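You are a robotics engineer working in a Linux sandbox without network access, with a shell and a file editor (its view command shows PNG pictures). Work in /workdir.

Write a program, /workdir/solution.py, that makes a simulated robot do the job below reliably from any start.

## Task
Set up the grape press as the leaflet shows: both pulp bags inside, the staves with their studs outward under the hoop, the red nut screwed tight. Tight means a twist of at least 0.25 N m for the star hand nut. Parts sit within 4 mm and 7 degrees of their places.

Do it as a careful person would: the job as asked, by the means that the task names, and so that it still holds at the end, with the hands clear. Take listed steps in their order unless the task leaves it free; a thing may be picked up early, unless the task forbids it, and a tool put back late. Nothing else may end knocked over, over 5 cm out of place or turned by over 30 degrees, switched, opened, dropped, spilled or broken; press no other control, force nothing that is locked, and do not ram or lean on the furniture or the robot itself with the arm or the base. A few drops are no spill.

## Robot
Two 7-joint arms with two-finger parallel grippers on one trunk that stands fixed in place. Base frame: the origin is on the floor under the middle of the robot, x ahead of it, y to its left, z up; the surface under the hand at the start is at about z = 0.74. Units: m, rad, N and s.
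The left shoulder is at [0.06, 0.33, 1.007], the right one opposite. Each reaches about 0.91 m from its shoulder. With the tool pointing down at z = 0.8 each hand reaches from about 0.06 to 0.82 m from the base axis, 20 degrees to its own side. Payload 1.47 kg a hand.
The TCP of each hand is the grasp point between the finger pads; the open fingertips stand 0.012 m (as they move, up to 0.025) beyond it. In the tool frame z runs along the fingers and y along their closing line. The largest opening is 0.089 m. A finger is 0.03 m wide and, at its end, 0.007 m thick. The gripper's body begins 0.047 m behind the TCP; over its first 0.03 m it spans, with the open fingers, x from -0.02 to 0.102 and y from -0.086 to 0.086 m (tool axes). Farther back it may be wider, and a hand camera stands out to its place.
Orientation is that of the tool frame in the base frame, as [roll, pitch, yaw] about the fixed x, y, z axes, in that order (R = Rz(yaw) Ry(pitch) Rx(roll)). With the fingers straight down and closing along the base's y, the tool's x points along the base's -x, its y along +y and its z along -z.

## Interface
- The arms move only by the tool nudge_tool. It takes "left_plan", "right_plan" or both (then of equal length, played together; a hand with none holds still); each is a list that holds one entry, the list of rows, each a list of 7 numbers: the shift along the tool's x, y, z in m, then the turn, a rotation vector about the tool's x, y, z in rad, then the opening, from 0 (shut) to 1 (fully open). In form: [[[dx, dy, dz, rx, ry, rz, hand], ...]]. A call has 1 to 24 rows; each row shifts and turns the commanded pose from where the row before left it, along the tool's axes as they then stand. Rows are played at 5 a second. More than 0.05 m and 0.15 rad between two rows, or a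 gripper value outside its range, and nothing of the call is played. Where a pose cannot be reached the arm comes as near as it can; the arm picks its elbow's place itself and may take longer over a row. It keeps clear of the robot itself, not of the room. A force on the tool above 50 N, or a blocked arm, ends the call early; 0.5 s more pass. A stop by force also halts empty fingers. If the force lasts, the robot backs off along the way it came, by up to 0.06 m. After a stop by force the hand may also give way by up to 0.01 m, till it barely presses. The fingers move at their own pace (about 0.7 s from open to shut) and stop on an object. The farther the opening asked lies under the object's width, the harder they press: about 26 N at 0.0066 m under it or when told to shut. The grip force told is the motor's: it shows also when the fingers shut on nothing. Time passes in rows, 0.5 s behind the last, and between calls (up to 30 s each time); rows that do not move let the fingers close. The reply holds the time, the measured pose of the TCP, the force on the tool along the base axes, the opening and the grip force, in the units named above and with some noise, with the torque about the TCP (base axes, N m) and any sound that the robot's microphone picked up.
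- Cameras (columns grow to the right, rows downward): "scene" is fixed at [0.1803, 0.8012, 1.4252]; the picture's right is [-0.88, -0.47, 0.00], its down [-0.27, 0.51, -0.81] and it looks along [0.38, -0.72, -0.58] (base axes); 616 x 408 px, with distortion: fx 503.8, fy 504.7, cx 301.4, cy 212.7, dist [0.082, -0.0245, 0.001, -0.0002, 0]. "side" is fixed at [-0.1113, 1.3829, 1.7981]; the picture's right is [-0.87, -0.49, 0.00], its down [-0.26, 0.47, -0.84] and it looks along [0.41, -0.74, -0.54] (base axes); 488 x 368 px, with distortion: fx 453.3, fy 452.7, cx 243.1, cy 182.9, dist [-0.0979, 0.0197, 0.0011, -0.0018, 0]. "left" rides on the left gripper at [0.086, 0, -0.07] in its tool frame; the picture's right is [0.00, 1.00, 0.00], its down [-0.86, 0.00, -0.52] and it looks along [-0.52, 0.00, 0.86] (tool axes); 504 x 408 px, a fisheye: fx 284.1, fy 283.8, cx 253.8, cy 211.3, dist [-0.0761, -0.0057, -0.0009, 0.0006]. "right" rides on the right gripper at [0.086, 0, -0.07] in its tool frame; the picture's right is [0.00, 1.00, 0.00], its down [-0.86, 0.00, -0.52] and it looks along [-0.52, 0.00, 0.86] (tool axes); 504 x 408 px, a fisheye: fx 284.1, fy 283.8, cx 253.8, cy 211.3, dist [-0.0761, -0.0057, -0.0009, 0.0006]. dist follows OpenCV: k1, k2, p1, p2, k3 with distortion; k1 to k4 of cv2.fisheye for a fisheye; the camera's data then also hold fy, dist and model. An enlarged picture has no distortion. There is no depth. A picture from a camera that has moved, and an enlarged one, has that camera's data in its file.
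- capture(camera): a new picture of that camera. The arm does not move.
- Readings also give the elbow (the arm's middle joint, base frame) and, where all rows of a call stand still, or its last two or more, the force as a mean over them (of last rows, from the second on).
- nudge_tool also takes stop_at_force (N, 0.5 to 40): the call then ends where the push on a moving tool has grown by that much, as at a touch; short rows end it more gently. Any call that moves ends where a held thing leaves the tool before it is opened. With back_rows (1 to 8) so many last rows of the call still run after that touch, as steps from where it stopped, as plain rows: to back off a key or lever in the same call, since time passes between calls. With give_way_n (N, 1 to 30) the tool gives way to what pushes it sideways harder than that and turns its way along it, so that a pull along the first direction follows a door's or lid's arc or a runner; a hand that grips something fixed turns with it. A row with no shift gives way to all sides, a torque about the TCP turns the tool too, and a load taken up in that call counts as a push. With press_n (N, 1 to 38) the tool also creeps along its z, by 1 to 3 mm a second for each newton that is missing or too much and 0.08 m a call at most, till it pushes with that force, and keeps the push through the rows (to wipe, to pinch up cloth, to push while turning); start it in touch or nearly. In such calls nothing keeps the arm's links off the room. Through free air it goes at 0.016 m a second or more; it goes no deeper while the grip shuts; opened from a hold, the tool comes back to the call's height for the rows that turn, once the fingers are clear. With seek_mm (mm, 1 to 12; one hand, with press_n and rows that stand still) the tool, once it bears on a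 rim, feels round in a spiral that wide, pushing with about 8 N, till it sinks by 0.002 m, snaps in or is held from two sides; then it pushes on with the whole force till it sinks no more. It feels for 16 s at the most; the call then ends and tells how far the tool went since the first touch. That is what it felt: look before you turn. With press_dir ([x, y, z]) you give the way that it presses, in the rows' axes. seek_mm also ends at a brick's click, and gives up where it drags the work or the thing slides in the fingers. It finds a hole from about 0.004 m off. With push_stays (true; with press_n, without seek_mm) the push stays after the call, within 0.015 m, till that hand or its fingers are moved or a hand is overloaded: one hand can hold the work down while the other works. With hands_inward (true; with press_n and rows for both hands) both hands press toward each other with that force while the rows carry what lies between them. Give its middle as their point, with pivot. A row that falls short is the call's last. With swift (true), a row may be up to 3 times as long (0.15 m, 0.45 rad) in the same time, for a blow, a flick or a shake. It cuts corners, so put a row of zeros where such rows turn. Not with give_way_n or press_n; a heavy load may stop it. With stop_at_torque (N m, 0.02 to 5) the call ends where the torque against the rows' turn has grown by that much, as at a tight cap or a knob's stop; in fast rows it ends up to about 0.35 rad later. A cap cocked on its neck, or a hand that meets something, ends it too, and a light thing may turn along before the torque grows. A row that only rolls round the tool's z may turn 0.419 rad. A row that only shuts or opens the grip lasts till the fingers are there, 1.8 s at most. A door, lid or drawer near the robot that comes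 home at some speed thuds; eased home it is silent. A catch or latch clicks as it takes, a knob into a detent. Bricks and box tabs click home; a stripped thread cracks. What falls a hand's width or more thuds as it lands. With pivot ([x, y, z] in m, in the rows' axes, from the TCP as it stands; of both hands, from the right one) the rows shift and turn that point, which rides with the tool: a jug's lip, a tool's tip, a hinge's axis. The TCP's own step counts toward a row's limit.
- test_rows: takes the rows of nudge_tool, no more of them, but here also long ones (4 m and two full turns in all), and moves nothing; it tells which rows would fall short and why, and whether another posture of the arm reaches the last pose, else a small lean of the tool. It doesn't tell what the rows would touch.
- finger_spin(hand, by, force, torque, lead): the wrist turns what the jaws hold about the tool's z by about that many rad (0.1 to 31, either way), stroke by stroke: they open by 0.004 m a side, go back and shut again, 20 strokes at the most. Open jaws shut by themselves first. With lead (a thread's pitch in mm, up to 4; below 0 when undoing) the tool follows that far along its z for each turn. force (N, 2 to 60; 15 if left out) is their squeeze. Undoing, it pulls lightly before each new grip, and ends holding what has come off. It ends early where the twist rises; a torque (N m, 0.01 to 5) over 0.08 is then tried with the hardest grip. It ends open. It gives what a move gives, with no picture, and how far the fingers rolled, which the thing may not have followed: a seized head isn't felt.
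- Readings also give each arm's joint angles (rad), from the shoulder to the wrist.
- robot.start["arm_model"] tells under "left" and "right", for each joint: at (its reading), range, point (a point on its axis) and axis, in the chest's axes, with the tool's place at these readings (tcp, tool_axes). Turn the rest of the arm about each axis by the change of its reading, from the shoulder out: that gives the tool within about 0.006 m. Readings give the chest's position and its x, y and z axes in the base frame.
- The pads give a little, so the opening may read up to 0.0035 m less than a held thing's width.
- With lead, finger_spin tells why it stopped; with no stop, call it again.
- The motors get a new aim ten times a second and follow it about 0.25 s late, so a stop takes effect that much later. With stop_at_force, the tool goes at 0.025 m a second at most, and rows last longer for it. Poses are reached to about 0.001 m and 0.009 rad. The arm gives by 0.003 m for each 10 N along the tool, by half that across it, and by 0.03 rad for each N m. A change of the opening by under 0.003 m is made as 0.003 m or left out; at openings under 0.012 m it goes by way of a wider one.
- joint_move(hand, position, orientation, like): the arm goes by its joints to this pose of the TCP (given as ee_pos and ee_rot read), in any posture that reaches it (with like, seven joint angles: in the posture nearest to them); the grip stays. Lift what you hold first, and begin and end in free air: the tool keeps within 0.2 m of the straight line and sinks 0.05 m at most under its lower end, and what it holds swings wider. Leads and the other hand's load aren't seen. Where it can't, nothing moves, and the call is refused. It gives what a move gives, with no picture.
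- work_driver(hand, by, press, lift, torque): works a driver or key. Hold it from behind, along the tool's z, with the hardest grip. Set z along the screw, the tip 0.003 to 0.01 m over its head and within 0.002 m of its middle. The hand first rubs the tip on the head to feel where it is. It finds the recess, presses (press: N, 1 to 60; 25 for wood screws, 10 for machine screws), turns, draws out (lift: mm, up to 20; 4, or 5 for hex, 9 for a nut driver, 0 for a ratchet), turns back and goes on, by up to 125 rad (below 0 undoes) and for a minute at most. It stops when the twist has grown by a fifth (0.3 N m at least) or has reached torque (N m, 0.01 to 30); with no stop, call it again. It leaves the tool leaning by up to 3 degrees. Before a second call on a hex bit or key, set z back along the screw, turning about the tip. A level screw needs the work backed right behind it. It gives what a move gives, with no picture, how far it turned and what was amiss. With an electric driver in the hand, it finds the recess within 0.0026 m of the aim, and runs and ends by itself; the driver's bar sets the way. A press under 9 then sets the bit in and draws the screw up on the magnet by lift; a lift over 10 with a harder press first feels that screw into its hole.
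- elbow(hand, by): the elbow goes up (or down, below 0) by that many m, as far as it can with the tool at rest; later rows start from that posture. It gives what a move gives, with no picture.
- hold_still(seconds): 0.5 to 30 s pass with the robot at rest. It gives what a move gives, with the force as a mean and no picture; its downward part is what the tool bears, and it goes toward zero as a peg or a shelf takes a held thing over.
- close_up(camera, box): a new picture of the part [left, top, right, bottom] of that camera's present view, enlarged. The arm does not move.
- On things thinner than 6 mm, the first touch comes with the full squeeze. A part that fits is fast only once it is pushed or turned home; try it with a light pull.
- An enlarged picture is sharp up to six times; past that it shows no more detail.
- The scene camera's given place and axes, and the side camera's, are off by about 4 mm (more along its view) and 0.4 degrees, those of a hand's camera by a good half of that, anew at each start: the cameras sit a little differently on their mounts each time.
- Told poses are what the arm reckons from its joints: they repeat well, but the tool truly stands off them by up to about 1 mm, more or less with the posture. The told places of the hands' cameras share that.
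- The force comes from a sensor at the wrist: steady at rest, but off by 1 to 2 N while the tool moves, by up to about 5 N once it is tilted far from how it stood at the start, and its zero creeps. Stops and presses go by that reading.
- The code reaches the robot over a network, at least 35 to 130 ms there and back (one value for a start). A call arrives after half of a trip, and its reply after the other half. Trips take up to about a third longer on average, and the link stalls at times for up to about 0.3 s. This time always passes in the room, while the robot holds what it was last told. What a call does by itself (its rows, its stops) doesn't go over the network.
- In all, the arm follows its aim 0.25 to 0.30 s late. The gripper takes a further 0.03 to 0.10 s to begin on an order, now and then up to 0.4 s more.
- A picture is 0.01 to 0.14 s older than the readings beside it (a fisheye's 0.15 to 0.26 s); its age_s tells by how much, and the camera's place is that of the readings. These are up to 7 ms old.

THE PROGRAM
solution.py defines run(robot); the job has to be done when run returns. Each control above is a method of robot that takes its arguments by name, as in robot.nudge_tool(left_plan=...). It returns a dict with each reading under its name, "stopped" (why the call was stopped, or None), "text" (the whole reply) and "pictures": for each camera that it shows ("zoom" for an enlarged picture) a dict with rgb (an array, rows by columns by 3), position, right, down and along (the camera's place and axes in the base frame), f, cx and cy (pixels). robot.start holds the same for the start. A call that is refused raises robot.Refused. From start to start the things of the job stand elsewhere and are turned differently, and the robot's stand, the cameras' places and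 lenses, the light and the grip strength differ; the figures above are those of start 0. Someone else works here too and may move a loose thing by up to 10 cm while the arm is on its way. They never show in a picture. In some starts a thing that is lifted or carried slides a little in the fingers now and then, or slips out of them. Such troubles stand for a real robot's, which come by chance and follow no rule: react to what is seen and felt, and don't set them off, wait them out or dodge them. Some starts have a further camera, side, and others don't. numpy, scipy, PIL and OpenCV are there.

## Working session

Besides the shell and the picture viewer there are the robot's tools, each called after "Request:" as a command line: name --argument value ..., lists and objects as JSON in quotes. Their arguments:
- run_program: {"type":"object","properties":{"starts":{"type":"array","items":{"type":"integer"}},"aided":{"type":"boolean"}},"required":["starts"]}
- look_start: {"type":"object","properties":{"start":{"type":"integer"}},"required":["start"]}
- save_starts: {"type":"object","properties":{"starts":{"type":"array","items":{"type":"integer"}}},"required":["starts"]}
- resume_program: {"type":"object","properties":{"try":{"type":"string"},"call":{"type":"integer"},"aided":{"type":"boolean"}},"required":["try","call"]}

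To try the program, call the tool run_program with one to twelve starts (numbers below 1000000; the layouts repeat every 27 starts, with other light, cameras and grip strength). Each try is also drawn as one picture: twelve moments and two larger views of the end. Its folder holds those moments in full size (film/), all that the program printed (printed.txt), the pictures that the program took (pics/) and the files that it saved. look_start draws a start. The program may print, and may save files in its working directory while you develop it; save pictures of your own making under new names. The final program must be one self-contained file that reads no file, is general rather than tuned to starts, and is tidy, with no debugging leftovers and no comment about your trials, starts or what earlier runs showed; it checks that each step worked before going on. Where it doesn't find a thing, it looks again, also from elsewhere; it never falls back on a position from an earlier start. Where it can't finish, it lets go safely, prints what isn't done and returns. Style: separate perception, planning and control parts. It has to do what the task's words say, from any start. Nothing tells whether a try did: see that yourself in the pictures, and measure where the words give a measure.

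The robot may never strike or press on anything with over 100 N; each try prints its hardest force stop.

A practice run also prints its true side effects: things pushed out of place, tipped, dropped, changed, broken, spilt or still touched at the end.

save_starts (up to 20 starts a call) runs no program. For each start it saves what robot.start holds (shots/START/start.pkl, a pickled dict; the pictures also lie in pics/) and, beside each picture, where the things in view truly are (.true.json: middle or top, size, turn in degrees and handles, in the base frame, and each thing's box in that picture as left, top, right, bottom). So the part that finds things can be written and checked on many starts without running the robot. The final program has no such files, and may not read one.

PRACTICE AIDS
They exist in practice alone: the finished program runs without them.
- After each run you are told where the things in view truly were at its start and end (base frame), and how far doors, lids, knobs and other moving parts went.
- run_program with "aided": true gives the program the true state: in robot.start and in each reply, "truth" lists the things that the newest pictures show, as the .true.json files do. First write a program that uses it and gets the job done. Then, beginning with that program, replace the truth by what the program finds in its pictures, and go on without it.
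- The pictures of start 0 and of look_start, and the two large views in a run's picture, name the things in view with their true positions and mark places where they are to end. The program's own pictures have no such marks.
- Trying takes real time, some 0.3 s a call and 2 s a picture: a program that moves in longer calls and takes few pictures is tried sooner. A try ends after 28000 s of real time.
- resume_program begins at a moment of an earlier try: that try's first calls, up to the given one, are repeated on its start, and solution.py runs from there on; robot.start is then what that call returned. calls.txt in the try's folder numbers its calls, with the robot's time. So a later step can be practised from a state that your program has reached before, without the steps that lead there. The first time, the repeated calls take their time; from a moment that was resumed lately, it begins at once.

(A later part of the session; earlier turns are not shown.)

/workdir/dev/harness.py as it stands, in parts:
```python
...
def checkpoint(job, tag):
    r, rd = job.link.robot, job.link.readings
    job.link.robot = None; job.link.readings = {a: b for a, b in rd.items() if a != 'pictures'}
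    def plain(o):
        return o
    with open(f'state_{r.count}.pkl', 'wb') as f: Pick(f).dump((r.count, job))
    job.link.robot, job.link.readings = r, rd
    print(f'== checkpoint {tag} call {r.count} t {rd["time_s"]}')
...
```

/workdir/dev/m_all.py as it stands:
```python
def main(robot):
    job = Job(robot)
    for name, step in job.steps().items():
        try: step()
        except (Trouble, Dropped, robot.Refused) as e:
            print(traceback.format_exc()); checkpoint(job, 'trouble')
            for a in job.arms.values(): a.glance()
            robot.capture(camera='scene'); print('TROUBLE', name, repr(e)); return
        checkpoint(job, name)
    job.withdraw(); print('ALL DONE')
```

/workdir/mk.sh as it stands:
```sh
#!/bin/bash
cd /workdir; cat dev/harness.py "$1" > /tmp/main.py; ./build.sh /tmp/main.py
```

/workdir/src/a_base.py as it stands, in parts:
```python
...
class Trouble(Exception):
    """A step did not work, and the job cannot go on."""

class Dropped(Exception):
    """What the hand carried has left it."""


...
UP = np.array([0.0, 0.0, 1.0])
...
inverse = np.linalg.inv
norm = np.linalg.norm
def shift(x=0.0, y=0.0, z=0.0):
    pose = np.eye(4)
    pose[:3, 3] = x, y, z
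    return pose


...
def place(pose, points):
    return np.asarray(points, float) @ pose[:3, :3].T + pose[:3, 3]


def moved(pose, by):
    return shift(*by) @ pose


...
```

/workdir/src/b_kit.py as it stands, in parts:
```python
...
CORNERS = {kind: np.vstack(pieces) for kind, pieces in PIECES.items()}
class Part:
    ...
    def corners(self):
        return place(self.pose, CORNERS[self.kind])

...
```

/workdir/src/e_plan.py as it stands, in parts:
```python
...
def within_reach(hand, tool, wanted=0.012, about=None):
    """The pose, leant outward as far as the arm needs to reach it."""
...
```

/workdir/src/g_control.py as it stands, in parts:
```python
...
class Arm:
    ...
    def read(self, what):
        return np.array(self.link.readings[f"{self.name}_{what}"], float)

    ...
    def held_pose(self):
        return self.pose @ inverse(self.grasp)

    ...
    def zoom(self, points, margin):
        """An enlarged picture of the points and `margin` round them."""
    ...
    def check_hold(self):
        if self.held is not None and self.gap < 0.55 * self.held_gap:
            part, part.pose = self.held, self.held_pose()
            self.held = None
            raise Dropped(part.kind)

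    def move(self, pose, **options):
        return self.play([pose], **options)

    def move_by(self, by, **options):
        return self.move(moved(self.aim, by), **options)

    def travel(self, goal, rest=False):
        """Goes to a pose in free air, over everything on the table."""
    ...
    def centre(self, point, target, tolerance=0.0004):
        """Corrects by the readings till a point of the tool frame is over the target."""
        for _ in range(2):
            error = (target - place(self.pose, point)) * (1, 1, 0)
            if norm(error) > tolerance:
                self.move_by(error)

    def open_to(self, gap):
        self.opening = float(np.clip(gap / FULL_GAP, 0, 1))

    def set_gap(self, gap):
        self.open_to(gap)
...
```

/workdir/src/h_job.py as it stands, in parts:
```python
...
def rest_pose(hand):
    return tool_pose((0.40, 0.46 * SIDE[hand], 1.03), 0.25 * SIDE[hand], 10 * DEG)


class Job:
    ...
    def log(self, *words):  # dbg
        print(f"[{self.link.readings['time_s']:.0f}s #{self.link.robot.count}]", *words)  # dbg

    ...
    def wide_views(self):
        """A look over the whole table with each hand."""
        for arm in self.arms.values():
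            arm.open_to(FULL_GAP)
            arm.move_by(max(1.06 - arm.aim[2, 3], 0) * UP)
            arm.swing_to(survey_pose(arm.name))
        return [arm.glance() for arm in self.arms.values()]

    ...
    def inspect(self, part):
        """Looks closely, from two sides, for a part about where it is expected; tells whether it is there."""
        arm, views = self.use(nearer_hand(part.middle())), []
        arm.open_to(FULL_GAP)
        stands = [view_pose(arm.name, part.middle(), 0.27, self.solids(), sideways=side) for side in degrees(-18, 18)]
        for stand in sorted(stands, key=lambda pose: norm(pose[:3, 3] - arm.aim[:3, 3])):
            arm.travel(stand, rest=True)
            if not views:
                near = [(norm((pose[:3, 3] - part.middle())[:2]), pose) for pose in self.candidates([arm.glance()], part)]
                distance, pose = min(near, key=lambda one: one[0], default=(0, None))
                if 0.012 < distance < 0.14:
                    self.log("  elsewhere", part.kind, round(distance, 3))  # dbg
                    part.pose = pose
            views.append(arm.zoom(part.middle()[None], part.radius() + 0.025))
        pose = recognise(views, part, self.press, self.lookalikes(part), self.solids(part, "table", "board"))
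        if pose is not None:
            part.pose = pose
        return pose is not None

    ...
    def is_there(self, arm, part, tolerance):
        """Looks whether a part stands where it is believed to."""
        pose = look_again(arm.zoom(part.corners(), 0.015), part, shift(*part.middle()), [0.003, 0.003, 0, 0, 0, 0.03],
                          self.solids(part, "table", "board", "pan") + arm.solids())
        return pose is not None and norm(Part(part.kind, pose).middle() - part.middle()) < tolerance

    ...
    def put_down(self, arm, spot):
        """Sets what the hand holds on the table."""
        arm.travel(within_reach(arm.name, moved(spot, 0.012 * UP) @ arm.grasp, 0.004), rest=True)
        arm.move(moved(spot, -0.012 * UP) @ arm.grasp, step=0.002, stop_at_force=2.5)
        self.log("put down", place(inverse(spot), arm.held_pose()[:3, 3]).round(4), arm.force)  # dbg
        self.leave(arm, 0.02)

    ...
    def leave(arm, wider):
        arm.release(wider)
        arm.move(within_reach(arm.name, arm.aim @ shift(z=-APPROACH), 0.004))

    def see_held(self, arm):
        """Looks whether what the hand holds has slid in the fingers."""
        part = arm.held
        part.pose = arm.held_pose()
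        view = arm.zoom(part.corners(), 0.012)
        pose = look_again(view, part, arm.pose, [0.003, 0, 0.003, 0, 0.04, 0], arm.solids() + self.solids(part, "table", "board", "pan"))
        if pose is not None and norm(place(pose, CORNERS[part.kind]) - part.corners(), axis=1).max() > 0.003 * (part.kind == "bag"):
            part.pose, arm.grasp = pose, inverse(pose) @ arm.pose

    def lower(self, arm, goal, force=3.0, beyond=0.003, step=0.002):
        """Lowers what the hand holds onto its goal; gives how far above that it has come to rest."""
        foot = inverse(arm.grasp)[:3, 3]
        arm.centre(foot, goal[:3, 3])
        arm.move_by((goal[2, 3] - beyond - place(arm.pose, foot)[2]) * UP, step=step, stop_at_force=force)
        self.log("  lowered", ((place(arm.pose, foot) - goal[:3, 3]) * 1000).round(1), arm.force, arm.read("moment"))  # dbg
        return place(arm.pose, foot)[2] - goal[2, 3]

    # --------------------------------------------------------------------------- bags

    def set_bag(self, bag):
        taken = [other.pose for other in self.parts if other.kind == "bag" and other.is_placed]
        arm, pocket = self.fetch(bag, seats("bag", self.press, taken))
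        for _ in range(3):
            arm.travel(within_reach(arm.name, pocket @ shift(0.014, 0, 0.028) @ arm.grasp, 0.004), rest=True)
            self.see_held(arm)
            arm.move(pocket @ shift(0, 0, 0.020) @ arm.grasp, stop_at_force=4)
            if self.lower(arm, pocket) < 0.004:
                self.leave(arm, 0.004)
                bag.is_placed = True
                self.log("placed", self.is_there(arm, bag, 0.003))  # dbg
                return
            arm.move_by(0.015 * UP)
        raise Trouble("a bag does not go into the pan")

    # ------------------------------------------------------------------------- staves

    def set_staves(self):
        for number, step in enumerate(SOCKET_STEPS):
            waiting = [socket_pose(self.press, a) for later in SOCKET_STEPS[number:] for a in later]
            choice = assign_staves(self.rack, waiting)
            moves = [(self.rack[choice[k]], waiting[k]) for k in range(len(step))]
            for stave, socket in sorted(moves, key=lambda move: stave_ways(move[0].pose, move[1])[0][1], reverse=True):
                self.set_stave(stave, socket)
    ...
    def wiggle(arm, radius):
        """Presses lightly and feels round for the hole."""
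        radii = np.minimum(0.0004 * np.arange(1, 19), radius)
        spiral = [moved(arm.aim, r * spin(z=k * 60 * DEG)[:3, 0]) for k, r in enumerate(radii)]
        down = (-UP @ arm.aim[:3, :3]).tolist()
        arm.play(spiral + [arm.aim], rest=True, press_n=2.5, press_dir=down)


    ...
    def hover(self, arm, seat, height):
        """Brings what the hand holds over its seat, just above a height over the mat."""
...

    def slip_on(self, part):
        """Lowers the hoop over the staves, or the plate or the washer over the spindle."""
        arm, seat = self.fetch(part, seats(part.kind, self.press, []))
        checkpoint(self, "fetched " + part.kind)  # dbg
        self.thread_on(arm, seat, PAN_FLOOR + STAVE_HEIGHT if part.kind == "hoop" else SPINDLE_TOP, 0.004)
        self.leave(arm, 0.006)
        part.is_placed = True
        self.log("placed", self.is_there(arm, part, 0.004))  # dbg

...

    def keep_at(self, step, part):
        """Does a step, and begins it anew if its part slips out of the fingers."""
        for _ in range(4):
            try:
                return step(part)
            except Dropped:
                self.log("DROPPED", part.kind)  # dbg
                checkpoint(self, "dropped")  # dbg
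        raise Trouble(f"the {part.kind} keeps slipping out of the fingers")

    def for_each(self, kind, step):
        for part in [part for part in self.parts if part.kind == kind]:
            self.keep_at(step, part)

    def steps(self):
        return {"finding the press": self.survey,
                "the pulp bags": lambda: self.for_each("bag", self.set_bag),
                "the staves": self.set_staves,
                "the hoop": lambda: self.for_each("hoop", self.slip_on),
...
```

View /workdir/v/a.png

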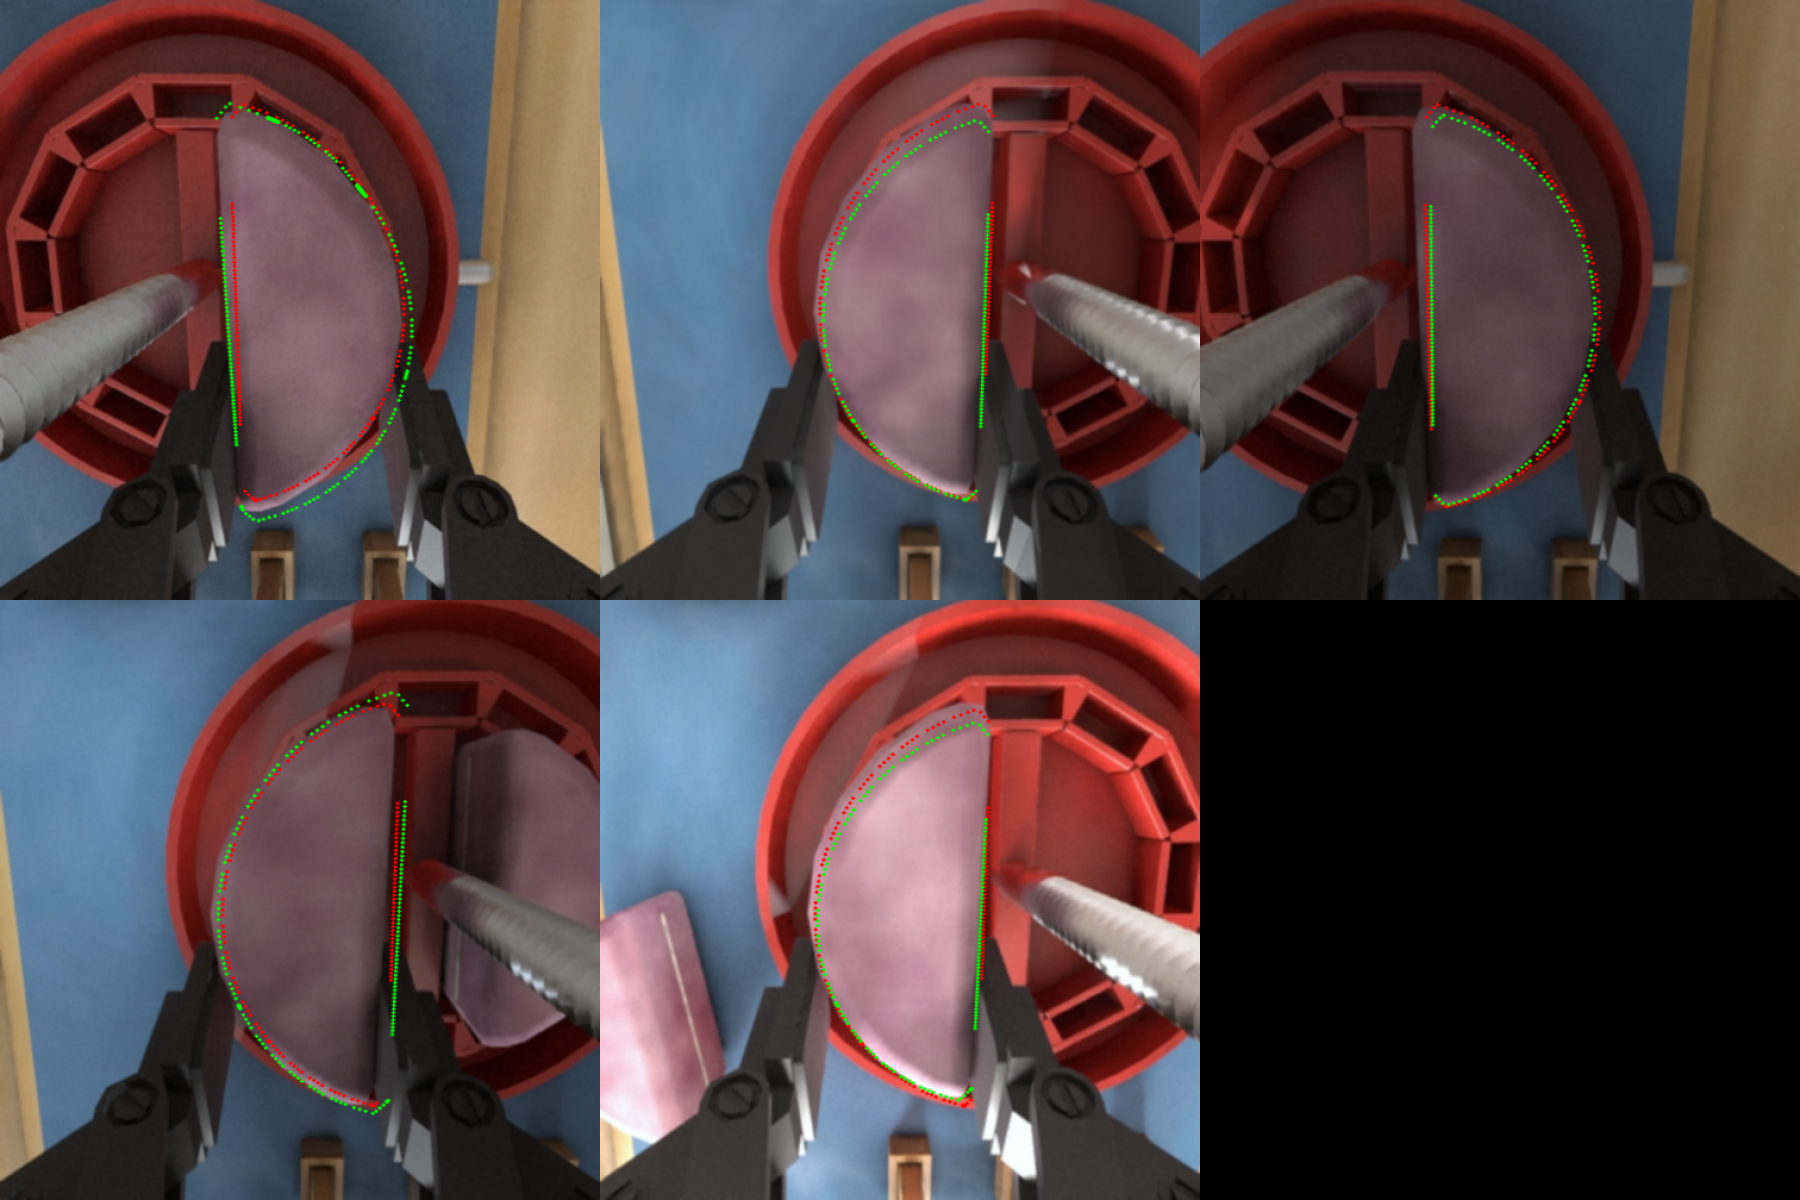

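```bash
cd /workdir; python3 - <<'E'
p='src/h_job.py'; s=open(p).read()
a=s.index("        for _ in range(3):\n            arm.travel(within_reach(arm.name, pocket @ shift(0.014"); b=s.index("    # ------------------------------------------------------------------------- staves")
s=s[:a]+'''        arm.travel(within_reach(arm.name, pocket @ shift(0.014, 0, 0.028) @ arm.grasp, 0.004), rest=True)
        arm.zoom(place(arm.held_pose(), CORNERS["bag"]), 0.012)  # dbg
        arm.move(pocket @ shift(0, 0, 0.020) @ arm.grasp, stop_at_force=4)
        if self.lower(arm, pocket, 0.008) > 0.008:
            arm.move(moved(arm.aim, 0.012 * UP + 0.014 * pocket[:3, 0]))
            raise Setback("a bag does not go into the pan")
        self.leave(arm, 0.004)
        bag.is_placed = True
        self.log("placed", self.is_there(arm, bag, 0.003))  # dbg

'''+s[b:]
a=s.index("    def lower(self"); b=s.index("    # --------------------------------------------------------------------------- bags")
s=s[:a]+'''    def lower(self, arm, goal, play):
        """Lowers what the hand holds onto its goal, feeling round for the way if it rests more than
        `play` above. Gives how far above it ends."""
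        foot = inverse(arm.grasp)[:3, 3]
        arm.centre(foot, goal[:3, 3])
        for attempt in range(2):
            if attempt:
                self.wiggle(arm, 0.003)
            arm.move_by((goal[2, 3] - 0.003 - place(arm.pose, foot)[2]) * UP, step=0.002, stop_at_force=3)
            self.log("  lowered", ((place(arm.pose, foot) - goal[:3, 3]) * 1000).round(1), arm.force, arm.read("moment"))  # dbg
            above = place(arm.pose, foot)[2] - goal[2, 3]
            if above <= play or arm.held.kind == "hoop":
                break
        return above

'''+s[b:]
a=s.index("        for _ in range(3):\n            self.hover(arm, seat, rim)"); b=s.index("    def slip_on")
s=s[:a]+'''        for _ in range(2):
            self.hover(arm, seat, rim)
            if self.lower(arm, seat, play) <= play:
                return
            arm.zoom(arm.held.corners(), 0.01)  # dbg
            arm.move_by(0.01 * UP)
        raise Setback(f"the {arm.held.kind} does not go on")

'''+s[b:]
s=s.replace('''        if pose is not None and norm(place(pose, CORNERS[part.kind]) - part.corners(), axis=1).max() > 0.003 * (part.kind == "bag"):''','''        if pose is not None:''')
a=s.index("    def keep_at"); b=s.index("    def for_each")
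s=s[:a]+'''    def keep_at(self, step, part):
        """Does a step, and after a setback begins it anew."""
        for _ in range(4):
            try:
                return step(part)
            except Setback as setback:
                reason = str(setback)
                self.log("SETBACK", reason)  # dbg
                checkpoint(self, "setback")  # dbg
                self.put_back()
        raise Trouble(reason)

    def put_back(self):
        for arm in self.arms.values():
            if arm.held is not None:
                self.put_down(arm, arm.taken_from)

'''+s[b:]
s=s.replace('''        for arm in self.arms.values():
            if arm.held is not None:
                self.put_down(arm, arm.taken_from)
        for arm in self.arms.values():
            arm.travel(rest_pose(arm.name))''','''        self.put_back()
        for arm in self.arms.values():
            arm.travel(rest_pose(arm.name))''')
open(p,'w').write(s)
p='src/a_base.py'; s=open(p).read()
s=s.replace('''class Dropped(Exception):
    """What the hand carried has left it."""''','''class Setback(Trouble):
    """A step did not work this time, and may be begun anew."""''')
open(p,'w').write(s)
p='src/g_control.py'; s=open(p).read()
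s=s.replace('raise Dropped(part.kind)','raise Setback(f"the {part.kind} slips out of the fingers")')
open(p,'w').write(s)
E
sed -i 's/(Trouble, Dropped, robot.Refused)/(Trouble, robot.Refused)/' dev/m_all.py; ./mk.sh dev/m_all.py
```

```text
(no output)
```

Request:
run_program --starts '[83,89,93,96,100,104]'

```text
start 83: the program ran to its end; ended at 529 s after 290 calls; force stops 0; side effects: none; picture: runs/026_start83/film.png
truly, at the start (base frame, m): grape press pan middle [0.645, -0.07, 0.831], turned -90.0 degrees; grape pulp bag middle [0.77, 0.25, 0.779], turned -56.0 degrees; grape pulp bag middle [0.803, -0.012, 0.779], turned -81.0 degrees; press stave middle [0.576, 0.25, 0.799], turned -90.0 degrees; press stave middle [0.576, 0.195, 0.799], turned -90.0 degrees; press stave middle [0.576, 0.14, 0.799], turned -90.0 degrees; press stave middle [0.576, 0.085, 0.799], turned -90.0 degrees; press stave middle [0.631, 0.25, 0.799], turned -90.0 degrees; press stave middle [0.631, 0.195, 0.799], turned -90.0 degrees; press stave middle [0.631, 0.14, 0.799], turned -90.0 degrees; press stave middle [0.631, 0.085, 0.799], turned -90.0 degrees; press stave middle [0.686, 0.25, 0.799], turned -90.0 degrees; press stave middle [0.686, 0.195, 0.799], turned -90.0 degrees; press stave middle [0.686, 0.14, 0.799], turned -90.0 degrees; press stave middle [0.686, 0.085, 0.799], turned -90.0 degrees; press hoop middle [0.62, -0.31, 0.778], turned -90.0 degrees
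truly, at the end (base frame, m): grape press pan middle [0.645, -0.07, 0.831], turned -90.0 degrees; grape pulp bag middle [0.686, -0.071, 0.805], turned -91.0 degrees; grape pulp bag middle [0.626, -0.072, 0.805], turned 91.0 degrees; press stave middle [0.71, -0.038, 0.825], turned 121.0 degrees; press stave middle [0.686, -0.015, 0.825], turned 151.0 degrees; press stave middle [0.71, -0.102, 0.825], turned 61.0 degrees; press stave middle [0.719, -0.07, 0.825], turned 91.0 degrees; press stave middle [0.623, -0.015, 0.825], turned -149.0 degrees; press stave middle [0.654, -0.006, 0.825], turned -179.0 degrees; press stave middle [0.655, -0.134, 0.825], turned 1.0 degrees; press stave middle [0.687, -0.126, 0.825], turned 30.0 degrees; press stave middle [0.686, 0.25, 0.799], turned -90.0 degrees; press stave middle [0.618, 0.093, 0.767], turned -92.0 degrees; press stave middle [0.591, -0.07, 0.825], turned -90.0 degrees; press stave middle [0.6, -0.038, 0.825], turned -120.0 degrees; press hoop middle [0.62, -0.31, 0.778], turned -90.0 degrees
== checkpoint trouble call 286 t 527.2
TROUBLE the staves Setback('the stave slips out of the fingers')

start 89: the program ran to its end; ended at 383 s after 210 calls; force stops 0; side effects: none; picture: runs/026_start89/film.png
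truly, at the start (base frame, m): grape press pan middle [0.644, -0.159, 0.831], turned -90.0 degrees; grape pulp bag middle [0.849, 0.157, 0.778], turned 120.0 degrees; grape pulp bag middle [0.764, 0.014, 0.779], turned -95.0 degrees; press stave middle [0.575, 0.161, 0.799], turned -90.0 degrees; press stave middle [0.575, 0.106, 0.799], turned -90.0 degrees; press stave middle [0.575, 0.051, 0.799], turned -90.0 degrees; press stave middle [0.575, -0.004, 0.799], turned -90.0 degrees; press stave middle [0.63, 0.161, 0.799], turned -90.0 degrees; press stave middle [0.63, 0.106, 0.799], turned -90.0 degrees; press stave middle [0.63, 0.051, 0.799], turned -90.0 degrees; press stave middle [0.63, -0.004, 0.799], turned -90.0 degrees; press stave middle [0.685, 0.161, 0.799], turned -90.0 degrees; press stave middle [0.685, 0.106, 0.799], turned -90.0 degrees; press stave middle [0.685, 0.051, 0.799], turned -90.0 degrees; press stave middle [0.685, -0.004, 0.799], turned -90.0 degrees; press hoop middle [0.62, -0.399, 0.778], turned -90.0 degrees
truly, at the end (base frame, m): grape press pan middle [0.644, -0.159, 0.831], turned -90.0 degrees; grape pulp bag middle [0.625, -0.161, 0.805], turned 91.0 degrees; grape pulp bag middle [0.684, -0.158, 0.805], turned -90.0 degrees; press stave middle [0.71, -0.191, 0.825], turned 61.0 degrees; press stave middle [0.718, -0.159, 0.825], turned 91.0 degrees; press stave middle [0.709, -0.127, 0.825], turned 120.0 degrees; press stave middle [0.685, -0.103, 0.825], turned 151.0 degrees; press stave middle [0.63, 0.161, 0.799], turned -90.0 degrees; press stave middle [0.599, -0.128, 0.825], turned -120.0 degrees; press stave middle [0.654, -0.222, 0.825], turned 0.0 degrees; press stave middle [0.686, -0.214, 0.825], turned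 30.0 degrees; press stave middle [0.685, 0.161, 0.799], turned -90.0 degrees; press stave middle [0.685, 0.106, 0.799], turned -90.0 degrees; press stave middle [0.685, 0.051, 0.799], turned -90.0 degrees; press stave middle [0.685, -0.003, 0.799], turned -90.0 degrees; press hoop middle [0.62, -0.399, 0.778], turned -90.0 degrees
== checkpoint trouble call 206 t 382.0
TROUBLE the staves Setback('the stave slips out of the fingers')

start 93: the program ran to its end; ended at 183 s after 106 calls; force stops 0; side effects: none; picture: runs/026_start93/film.png
truly, at the start (base frame, m): grape press pan middle [0.645, 0.03, 0.831], turned -90.0 degrees; grape pulp bag middle [0.808, 0.323, 0.779], turned -177.0 degrees; grape pulp bag middle [0.794, 0.066, 0.779], turned 75.0 degrees; press stave middle [0.576, 0.35, 0.799], turned -90.0 degrees; press stave middle [0.576, 0.295, 0.799], turned -90.0 degrees; press stave middle [0.576, 0.24, 0.799], turned -90.0 degrees; press stave middle [0.576, 0.185, 0.799], turned -90.0 degrees; press stave middle [0.631, 0.35, 0.799], turned -90.0 degrees; press stave middle [0.631, 0.295, 0.799], turned -90.0 degrees; press stave middle [0.631, 0.24, 0.799], turned -90.0 degrees; press stave middle [0.631, 0.185, 0.799], turned -90.0 degrees; press stave middle [0.686, 0.35, 0.799], turned -90.0 degrees; press stave middle [0.686, 0.295, 0.799], turned -90.0 degrees; press stave middle [0.686, 0.24, 0.799], turned -90.0 degrees; press stave middle [0.686, 0.185, 0.799], turned -90.0 degrees; press hoop middle [0.62, -0.21, 0.778], turned -90.0 degrees
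truly, at the end (base frame, m): grape press pan middle [0.645, 0.03, 0.831], turned -90.0 degrees; grape pulp bag middle [0.626, 0.031, 0.805], turned 90.0 degrees; grape pulp bag middle [0.685, 0.03, 0.805], turned -89.0 degrees; press stave middle [0.576, 0.35, 0.799], turned -90.0 degrees; press stave middle [0.576, 0.295, 0.799], turned -90.0 degrees; press stave middle [0.576, 0.24, 0.799], turned -90.0 degrees; press stave middle [0.528, 0.182, 0.754], turned -87.0 degrees; press stave middle [0.631, 0.35, 0.799], turned -90.0 degrees; press stave middle [0.631, 0.295, 0.799], turned -90.0 degrees; press stave middle [0.631, 0.24, 0.799], turned -90.0 degrees; press stave middle [0.631, 0.185, 0.799], turned -90.0 degrees; press stave middle [0.686, 0.35, 0.799], turned -90.0 degrees; press stave middle [0.686, 0.295, 0.799], turned -90.0 degrees; press stave middle [0.686, 0.24, 0.799], turned -90.0 degrees; press stave middle [0.686, 0.185, 0.799], turned -90.0 degrees; press hoop middle [0.62, -0.21, 0.778], turned -90.0 degrees
== checkpoint trouble call 102 t 181.9
TROUBLE the staves Setback('the stave slips out of the fingers')

start 96: the program ran to its end; ended at 249 s after 140 calls; force stops 0; side effects: none; picture: runs/026_start96/film.png
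truly, at the start (base frame, m): grape press pan middle [0.641, -0.075, 0.831], turned -90.0 degrees; grape pulp bag middle [0.815, 0.228, 0.779], turned 93.0 degrees; grape pulp bag middle [0.805, 0.069, 0.779], turned 74.0 degrees; press stave middle [0.575, 0.245, 0.799], turned -90.0 degrees; press stave middle [0.574, 0.19, 0.799], turned -90.0 degrees; press stave middle [0.574, 0.135, 0.799], turned -90.0 degrees; press stave middle [0.574, 0.08, 0.799], turned -90.0 degrees; press stave middle [0.63, 0.245, 0.799], turned -90.0 degrees; press stave middle [0.629, 0.19, 0.799], turned -90.0 degrees; press stave middle [0.629, 0.135, 0.799], turned -90.0 degrees; press stave middle [0.629, 0.08, 0.799], turned -90.0 degrees; press stave middle [0.685, 0.245, 0.799], turned -90.0 degrees; press stave middle [0.684, 0.19, 0.799], turned -90.0 degrees; press stave middle [0.684, 0.135, 0.799], turned -90.0 degrees; press stave middle [0.684, 0.08, 0.799], turned -90.0 degrees; press hoop middle [0.614, -0.315, 0.778], turned -90.0 degrees
truly, at the end (base frame, m): grape press pan middle [0.641, -0.075, 0.831], turned -90.0 degrees; grape pulp bag middle [0.622, -0.074, 0.805], turned 91.0 degrees; grape pulp bag middle [0.803, 0.07, 0.779], turned 74.0 degrees; press stave middle [0.575, 0.245, 0.799], turned -90.0 degrees; press stave middle [0.574, 0.19, 0.799], turned -90.0 degrees; press stave middle [0.574, 0.135, 0.799], turned -90.0 degrees; press stave middle [0.574, 0.08, 0.799], turned -90.0 degrees; press stave middle [0.63, 0.245, 0.799], turned -90.0 degrees; press stave middle [0.629, 0.19, 0.799], turned -90.0 degrees; press stave middle [0.629, 0.135, 0.799], turned -90.0 degrees; press stave middle [0.629, 0.08, 0.799], turned -90.0 degrees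; press stave middle [0.685, 0.245, 0.799], turned -90.0 degrees; press stave middle [0.684, 0.19, 0.799], turned -90.0 degrees; press stave middle [0.684, 0.135, 0.799], turned -90.0 degrees; press stave middle [0.684, 0.08, 0.799], turned -90.0 degrees; press hoop middle [0.614, -0.315, 0.778], turned -90.0 degrees
== checkpoint trouble call 136 t 248.0
TROUBLE the pulp bags Trouble('the bag does not stay in the fingers')

start 100: the program ran to its end; ended at 766 s after 346 calls; force stops 0; side effects: none; picture: runs/026_start100/film.png
truly, at the start (base frame, m): grape press pan middle [0.595, -0.02, 0.831], turned -90.0 degrees; grape pulp bag middle [0.738, 0.371, 0.779], turned 5.0 degrees; grape pulp bag middle [0.732, 0.145, 0.779], turned -90.0 degrees; press stave middle [0.526, 0.3, 0.799], turned -90.0 degrees; press stave middle [0.526, 0.245, 0.799], turned -90.0 degrees; press stave middle [0.526, 0.19, 0.799], turned -90.0 degrees; press stave middle [0.526, 0.135, 0.799], turned -90.0 degrees; press stave middle [0.581, 0.3, 0.799], turned -90.0 degrees; press stave middle [0.581, 0.245, 0.799], turned -90.0 degrees; press stave middle [0.581, 0.19, 0.799], turned -90.0 degrees; press stave middle [0.581, 0.135, 0.799], turned -90.0 degrees; press stave middle [0.636, 0.3, 0.799], turned -90.0 degrees; press stave middle [0.636, 0.245, 0.799], turned -90.0 degrees; press stave middle [0.636, 0.19, 0.799], turned -90.0 degrees; press stave middle [0.636, 0.135, 0.799], turned -90.0 degrees; press hoop middle [0.57, -0.26, 0.778], turned -90.0 degrees
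truly, at the end (base frame, m): grape press pan middle [0.595, -0.02, 0.831], turned -90.0 degrees; grape pulp bag middle [0.576, -0.02, 0.805], turned 89.0 degrees; grape pulp bag middle [0.636, -0.02, 0.805], turned -91.0 degrees; press stave middle [0.669, -0.02, 0.825], turned 90.0 degrees; press stave middle [0.66, 0.012, 0.825], turned 120.0 degrees; press stave middle [0.66, -0.053, 0.825], turned 59.0 degrees; press stave middle [0.636, 0.035, 0.825], turned 150.0 degrees; press stave middle [0.573, 0.034, 0.825], turned -149.0 degrees; press stave middle [0.604, 0.043, 0.825], turned -180.0 degrees; press stave middle [0.606, -0.083, 0.825], turned 0.0 degrees; press stave middle [0.637, -0.076, 0.825], turned 30.0 degrees; press stave middle [0.573, -0.075, 0.825], turned -29.0 degrees; press stave middle [0.549, -0.052, 0.825], turned -60.0 degrees; press stave middle [0.542, -0.02, 0.825], turned -90.0 degrees; press stave middle [0.55, 0.012, 0.825], turned -120.0 degrees; press hoop middle [0.604, -0.019, 0.862], turned -90.0 degrees
== checkpoint the nut call 344 t 761.4
ALL DONE

start 104: the program ran to its end; ended at 943 s after 410 calls; force stops 0; side effects: none; picture: runs/026_start104/film.png
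truly, at the start (base frame, m): grape press pan middle [0.641, -0.013, 0.831], turned -90.0 degrees; grape pulp bag middle [0.856, 0.325, 0.776], turned 29.0 degrees; grape pulp bag middle [0.754, 0.173, 0.779], turned -122.0 degrees; press stave middle [0.572, 0.307, 0.799], turned -90.0 degrees; press stave middle [0.572, 0.252, 0.799], turned -90.0 degrees; press stave middle [0.572, 0.197, 0.799], turned -90.0 degrees; press stave middle [0.572, 0.142, 0.799], turned -90.0 degrees; press stave middle [0.627, 0.307, 0.799], turned -90.0 degrees; press stave middle [0.627, 0.252, 0.799], turned -90.0 degrees; press stave middle [0.627, 0.197, 0.799], turned -90.0 degrees; press stave middle [0.627, 0.142, 0.799], turned -90.0 degrees; press stave middle [0.682, 0.307, 0.799], turned -90.0 degrees; press stave middle [0.682, 0.252, 0.799], turned -90.0 degrees; press stave middle [0.682, 0.197, 0.799], turned -90.0 degrees; press stave middle [0.682, 0.142, 0.799], turned -90.0 degrees; press hoop middle [0.616, -0.253, 0.778], turned -90.0 degrees
truly, at the end (base frame, m): grape press pan middle [0.641, -0.012, 0.831], turned -90.0 degrees; grape pulp bag middle [0.683, -0.012, 0.805], turned -89.0 degrees; grape pulp bag middle [0.624, -0.012, 0.805], turned 91.0 degrees; press stave middle [0.715, -0.012, 0.825], turned 90.0 degrees; press stave middle [0.707, 0.02, 0.825], turned 120.0 degrees; press stave middle [0.684, 0.043, 0.825], turned 150.0 degrees; press stave middle [0.707, -0.045, 0.825], turned 60.0 degrees; press stave middle [0.619, 0.043, 0.825], turned -150.0 degrees; press stave middle [0.651, 0.051, 0.825], turned 180.0 degrees; press stave middle [0.652, -0.076, 0.825], turned 0.0 degrees; press stave middle [0.683, -0.068, 0.825], turned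 30.0 degrees; press stave middle [0.619, -0.067, 0.825], turned -30.0 degrees; press stave middle [0.596, -0.045, 0.825], turned -60.0 degrees; press stave middle [0.587, -0.012, 0.825], turned -90.0 degrees; press stave middle [0.596, 0.02, 0.825], turned -120.0 degrees; press hoop middle [0.651, -0.013, 0.862], turned -90.0 degrees
== checkpoint the nut call 408 t 937.1
ALL DONE
```

```bash
cd /workdir; for s in 83 89 93; do echo == $s; grep -v -e spotted -e calibrated runs/026_start$s/dbg.txt | grep -v -e '^  File' -e '^    ' | cut -c1-170 | tail -13 | head -9; done; echo; grep -v -e spotted -e calibrated runs/026_start96/dbg.txt | grep -v -e '^  File' -e '^    ' | cut -c1-170 | tail -34; tail -1 runs/026_start10?/dbg.txt
```

```text
== 83
[512s #277] probe [-0.8  1.   3.6] [ 0.  -0.1  3. ] [ 0.   0.4 -5.3] False [-0.4  0.  -0.2]
[515s #278] home [  0.    0.2 -14. ] True [0.  0.  0.1]
[516s #280] stave left az -150 pitch 0 lean 0 slack 0.015
   rack share 0.74 98
[520s #282] rack [-0.4  0.6  0. ]
   grip stave 0.01 26.1 [0.1 0.1 0.1]
   STOP stopped in row 10 (left hand): the held thing left the tool; the commanded pose is now the measured one
Traceback (most recent call last):
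<run_path>.Setback: the stave slips out of the fingers
== 89
[361s #193] seen stave [ 1.2 -0.7 -0.1] [ -2. -17.   0.] 0.95 pan [-1.1  0.5] 0.75
[366s #197] probe [-0.3 -0.7  2.9] [0.1 0.3 2.9] [ 0.  -0.1 -5. ] False [-0.2 -0.3 -0.8]
[368s #198] home [ -0.4   0.1 -14. ] True [-0.2 -0.1  0.4]
[370s #200] stave right az -120 pitch 0 lean 0 slack 0.129
   rack share 0.37 126
   grip stave 0.0099 27.6 [-0.3 -0.4  1.5]
   STOP stopped in row 1 (right hand): the held thing left the tool; the commanded pose is now the measured one
Traceback (most recent call last):
<run_path>.Setback: the stave slips out of the fingers
== 93
== checkpoint the pulp bags call 94 t 163.6
   elbow 0 -33 -13 2.200000000000017 [-0.3  0.3  0. ]
[171s #96] stave left az 60 pitch 0 lean 0 slack 0.036
   rack share 0.83 126
[176s #98] rack [-0.3 -0.  -0. ]
   grip stave 0.01 27.6 [0.3 0.  0.6]
   STOP stopped in row 6 (left hand): the held thing left the tool; the commanded pose is now the measured one
Traceback (most recent call last):
<run_path>.Setback: the stave slips out of the fingers

   grip bag 0.0384 28.0 [-0.2  0.1  0. ]
[112s #60]   lowered [ 0.3  0.2 -0.5] [-0.6 -0.1  0.4] [ 0.05 -0.06  0.03]
   again bag [-1.3  1.3  0. ] [ 0.  -0.  -1.1] mis 0.69
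[116s #64] placed True
   recognise bag [0.8055 0.0706 0.7523] yaw 163.9 tilt 0.0 mis 0.21
[123s #69] way bag staging left cost 7.0 lean [18, 0]
   again bag [-0.8 -0.5 -0. ] [-0.  -0.  -0.3] mis 0.49
   grip bag 0.0492 27.8 [ 0.4 -0.1  2.2]
   recognise bag [0.8049 0.0709 0.7526] yaw 164.0 tilt 0.0 mis 0.25
[145s #81] way bag staging left cost 7.0 lean [18, 0]
   again bag [-1.  -0.6 -0. ] [ 0.  -0.  -0.4] mis 0.57
   grip bag 0.0492 27.5 [0.2 1.3 2.3]
   recognise bag [0.8045 0.0707 0.7523] yaw 164.0 tilt 0.0 mis 0.24
[167s #93] way bag staging left cost 6.9 lean [18, 0]
   again bag [-0.8 -0.6 -0. ] [-0. -0. -0.] mis 0.34
   grip bag 0.0488 28.0 [0.  0.5 2.3]
   recognise bag [0.8043 0.0708 0.7528] yaw 164.0 tilt 0.0 mis 0.24
[189s #105] way bag staging left cost 6.9 lean [18, 0]
   again bag [-1.  -0.4 -0. ] [ 0.  -0.  -0.5] mis 0.58
   grip bag 0.0488 27.6 [0.3 0.1 1.9]
   recognise bag [0.804  0.0712 0.7524] yaw 163.9 tilt 0.0 mis 0.28
[211s #117] way bag staging left cost 6.9 lean [18, 0]
   again bag [-0.9 -0.6 -0. ] [-0.  -0.  -0.2] mis 0.39
   grip bag 0.0488 27.8 [-0.1  0.3  0. ]
   recognise bag [0.8037 0.0713 0.7523] yaw 164.0 tilt 0.0 mis 0.26
[234s #129] way bag staging left cost 6.9 lean [18, 0]
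   again bag [-1.  -0.7 -0. ] [ 0.  -0.  -0.1] mis 0.39
   grip bag 0.0488 27.4 [-0.6  0.4  0.1]
Traceback (most recent call last):
<run_path>.Trouble: the bag does not stay in the fingers

== checkpoint trouble call 136 t 248.0
TROUBLE the pulp bags Trouble('the bag does not stay in the fingers')
real 498 {'nudge_tool': 419, 'joint_move': 13, 'hold_still': 6, 'capture': 18, 'close_up': 29, 'elbow': 4}tail: option used in invalid context -- 1
```

```bash
cd /workdir; for s in 83 89 93 100 104; do echo == $s; grep -e "seen stave" runs/026_start$s/dbg.txt | sed 's/seen stave//' | cut -c1-110; grep -c wiggle runs/026_start$s/dbg.txt; done
```

```text
== 83
[247s #127]  [ 0.6  0.4 -0.1] [ 1.  3. -0.] 0.95 pan [0.  1.7] 0.68
[279s #143]  [ 0.2  0.4 -0. ] [ 0. -2.  0.] 1.0 pan [-0.3  1.7] 0.75
[309s #159]  [-1.  -1.4 -0. ] [-0. 12.  0.] 0.96 pan [-0.4  1.6] 0.65
[340s #175]  [-0.9 -1.6 -0.1] [-1.  2.  0.] 0.74 pan [-0.3  0.4] 0.7
[369s #191]  [ 0.6 -3.4 -0. ] [-0. -1. -0.] 1.0 pan [0.1 0.2] 0.64
[395s #206]  [-0.3  0.3 -0. ] [ 0. 10.  0.] 0.95 pan [-0.3 -0.3] 0.69
[422s #220]  [-1.8 -1.4 -0. ] [ 0. 11. -0.] 1.0 pan [-0.5  0.5] 0.83
[447s #235]  [ 0.4 -3.6 -0. ] [ -0. -12.   0.] 1.0 pan [-0.4 -0.1] 0.87
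[459s #244]  [0.7 0.4 0. ] [ 0. -9. -2.] 0.95 pan [ 0.  -0.1] 0.87
[484s #259]  [ 0.  -1.6 -0. ] [ 0. -4.  0.] 1.0 pan [0.3 1.4] 0.75
[508s #274]  [ 0.3 -0.6 -0.1] [ 1. -9. -0.] 0.94 pan [-0.1  1.4] 0.65
1
== 89
[167s #92]  [-0.6 -1.  -0.1] [-1.  7.  0.] 1.0 pan [-2.7  0.8] 0.78
[196s #108]  [-2.4 -0.4 -0.1] [-1. 23.  0.] 0.94 pan [-2.5  1.3] 0.76
[227s #123]  [-1.7 -1.2 -0. ] [-0. 21.  0.] 0.83 pan [-0.8  0.3] 0.69
[260s #138]  [-2.4 -1.1  0. ] [-0. 26.  0.] 1.0 pan [-1.9 -1.4] 0.67
[271s #146]  [-0.2  1.3 -0.1] [0. 2. 0.] 0.91 pan [-2.  -1.2] 0.74
[306s #165]  [ 0.8 -0.7 -0.1] [  1. -10.   0.] 1.0 pan [-2.   0.6] 0.62
[335s #179]  [ 0.8 -0.9 -0.1] [ 1. -9. -0.] 1.0 pan [-2.3  0.8] 0.58
[361s #193]  [ 1.2 -0.7 -0.1] [ -2. -17.   0.] 0.95 pan [-1.1  0.5] 0.75
2
== 93
0
== 100
[141s #77]  [-2.2  0.1 -0.1] [ 0. 18. -0.] 1.0 pan [-0.7 -0.3] 0.67
[173s #93]  [-1.4  0.4 -0. ] [-0. 13. -0.] 0.93 pan [-0.4 -0.2] 0.64
[205s #109]  [ 1.  -0.2 -0. ] [-0. -5.  0.] 1.0 pan [-0.3 -0.6] 0.78
[234s #125]  [ 0.9  0.3 -0. ] [-0. -0.  0.] 1.0 pan [-0.4 -0.2] 0.84
[267s #142]  [-0.8 -0.  -0.1] [-1. 13.  0.] 1.0 pan [-0.4 -0.8] 0.7
[293s #157]  [-0.   1.3 -0. ] [ 0. -5. -0.] 1.0 pan [-0.4 -0.4] 0.68
[322s #172]  [ 0.2 -0.4  0.1] [ 1.  1. -0.] 1.0 pan [-0.2 -0.6] 0.73
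[347s #187]  [-0.1 -0.4 -0. ] [0. 3. 0.] 0.92 pan [-0.2 -0.5] 0.67
[373s #202]  [1.6 0.4 0. ] [ -0. -15.  -0.] 1.0 pan [0.4 0.4] 0.79
[395s #216]  [ 0.6  1.6 -0.1] [ 1. -9.  0.] 0.95 pan [ 0.2 -0.2] 0.59
[420s #231]  [ 0.3  1.1 -0. ] [ 0. -9.  0.] 1.0 pan [-0.4  0.3] 0.59
[446s #246]  [-0.6  1.2  0. ] [-0.  1. -0.] 1.0 pan [-0.9  0. ] 0.84
0
== 104
[226s #110]  [-0.   1.5 -0.1] [ 1.  1. -0.] 1.0 pan [-1.3 -0.3] 0.66
[256s #124]  [ 0.3 -0.7 -0.1] [-1. -2. -0.] 0.73 pan [-0.9 -0.5] 0.84
[288s #140]  [ 1.  -1.4 -0.1] [-1. -5.  0.] 1.0 pan [-0.8 -0.5] 0.83
[318s #154]  [ 1.8 -1.  -0. ] [-0. -8.  0.] 1.0 pan [-0.6 -0.2] 0.67
[343s #167]  [ 2.2  0.9 -0. ] [  0. -16.   0.] 1.0 pan [-0.6  0. ] 0.62
[375s #183]  [ 1.   1.2 -0. ] [-0. -4. -0.] 1.0 pan [-0.3 -0.2] 0.62
[402s #198]  [ 0.  -1.2 -0. ] [-0. -6. -0.] 1.0 pan [-0.6 -0.7] 0.82
[426s #211]  [-0.7 -0.9 -0. ] [-0. -0.  0.] 0.82 pan [-0.6 -0.5] 0.95
[453s #226]  [-0.3  0.2 -0. ] [ 1. -4. -0.] 1.0 pan [-0.   0.3] 0.79
[476s #240]  [-0.8  0.7 -0.1] [1. 4. 0.] 0.86 pan [-0.4 -0. ] 0.76
[503s #255]  [-0.4  1.2 -0.1] [ 1.  3. -0.] 0.86 pan [-0.7  0.4] 0.72
[530s #270]  [-0.   1.4 -0. ] [ 0. -0. -0.] 1.0 pan [-0.4 -0. ] 0.75
0
```

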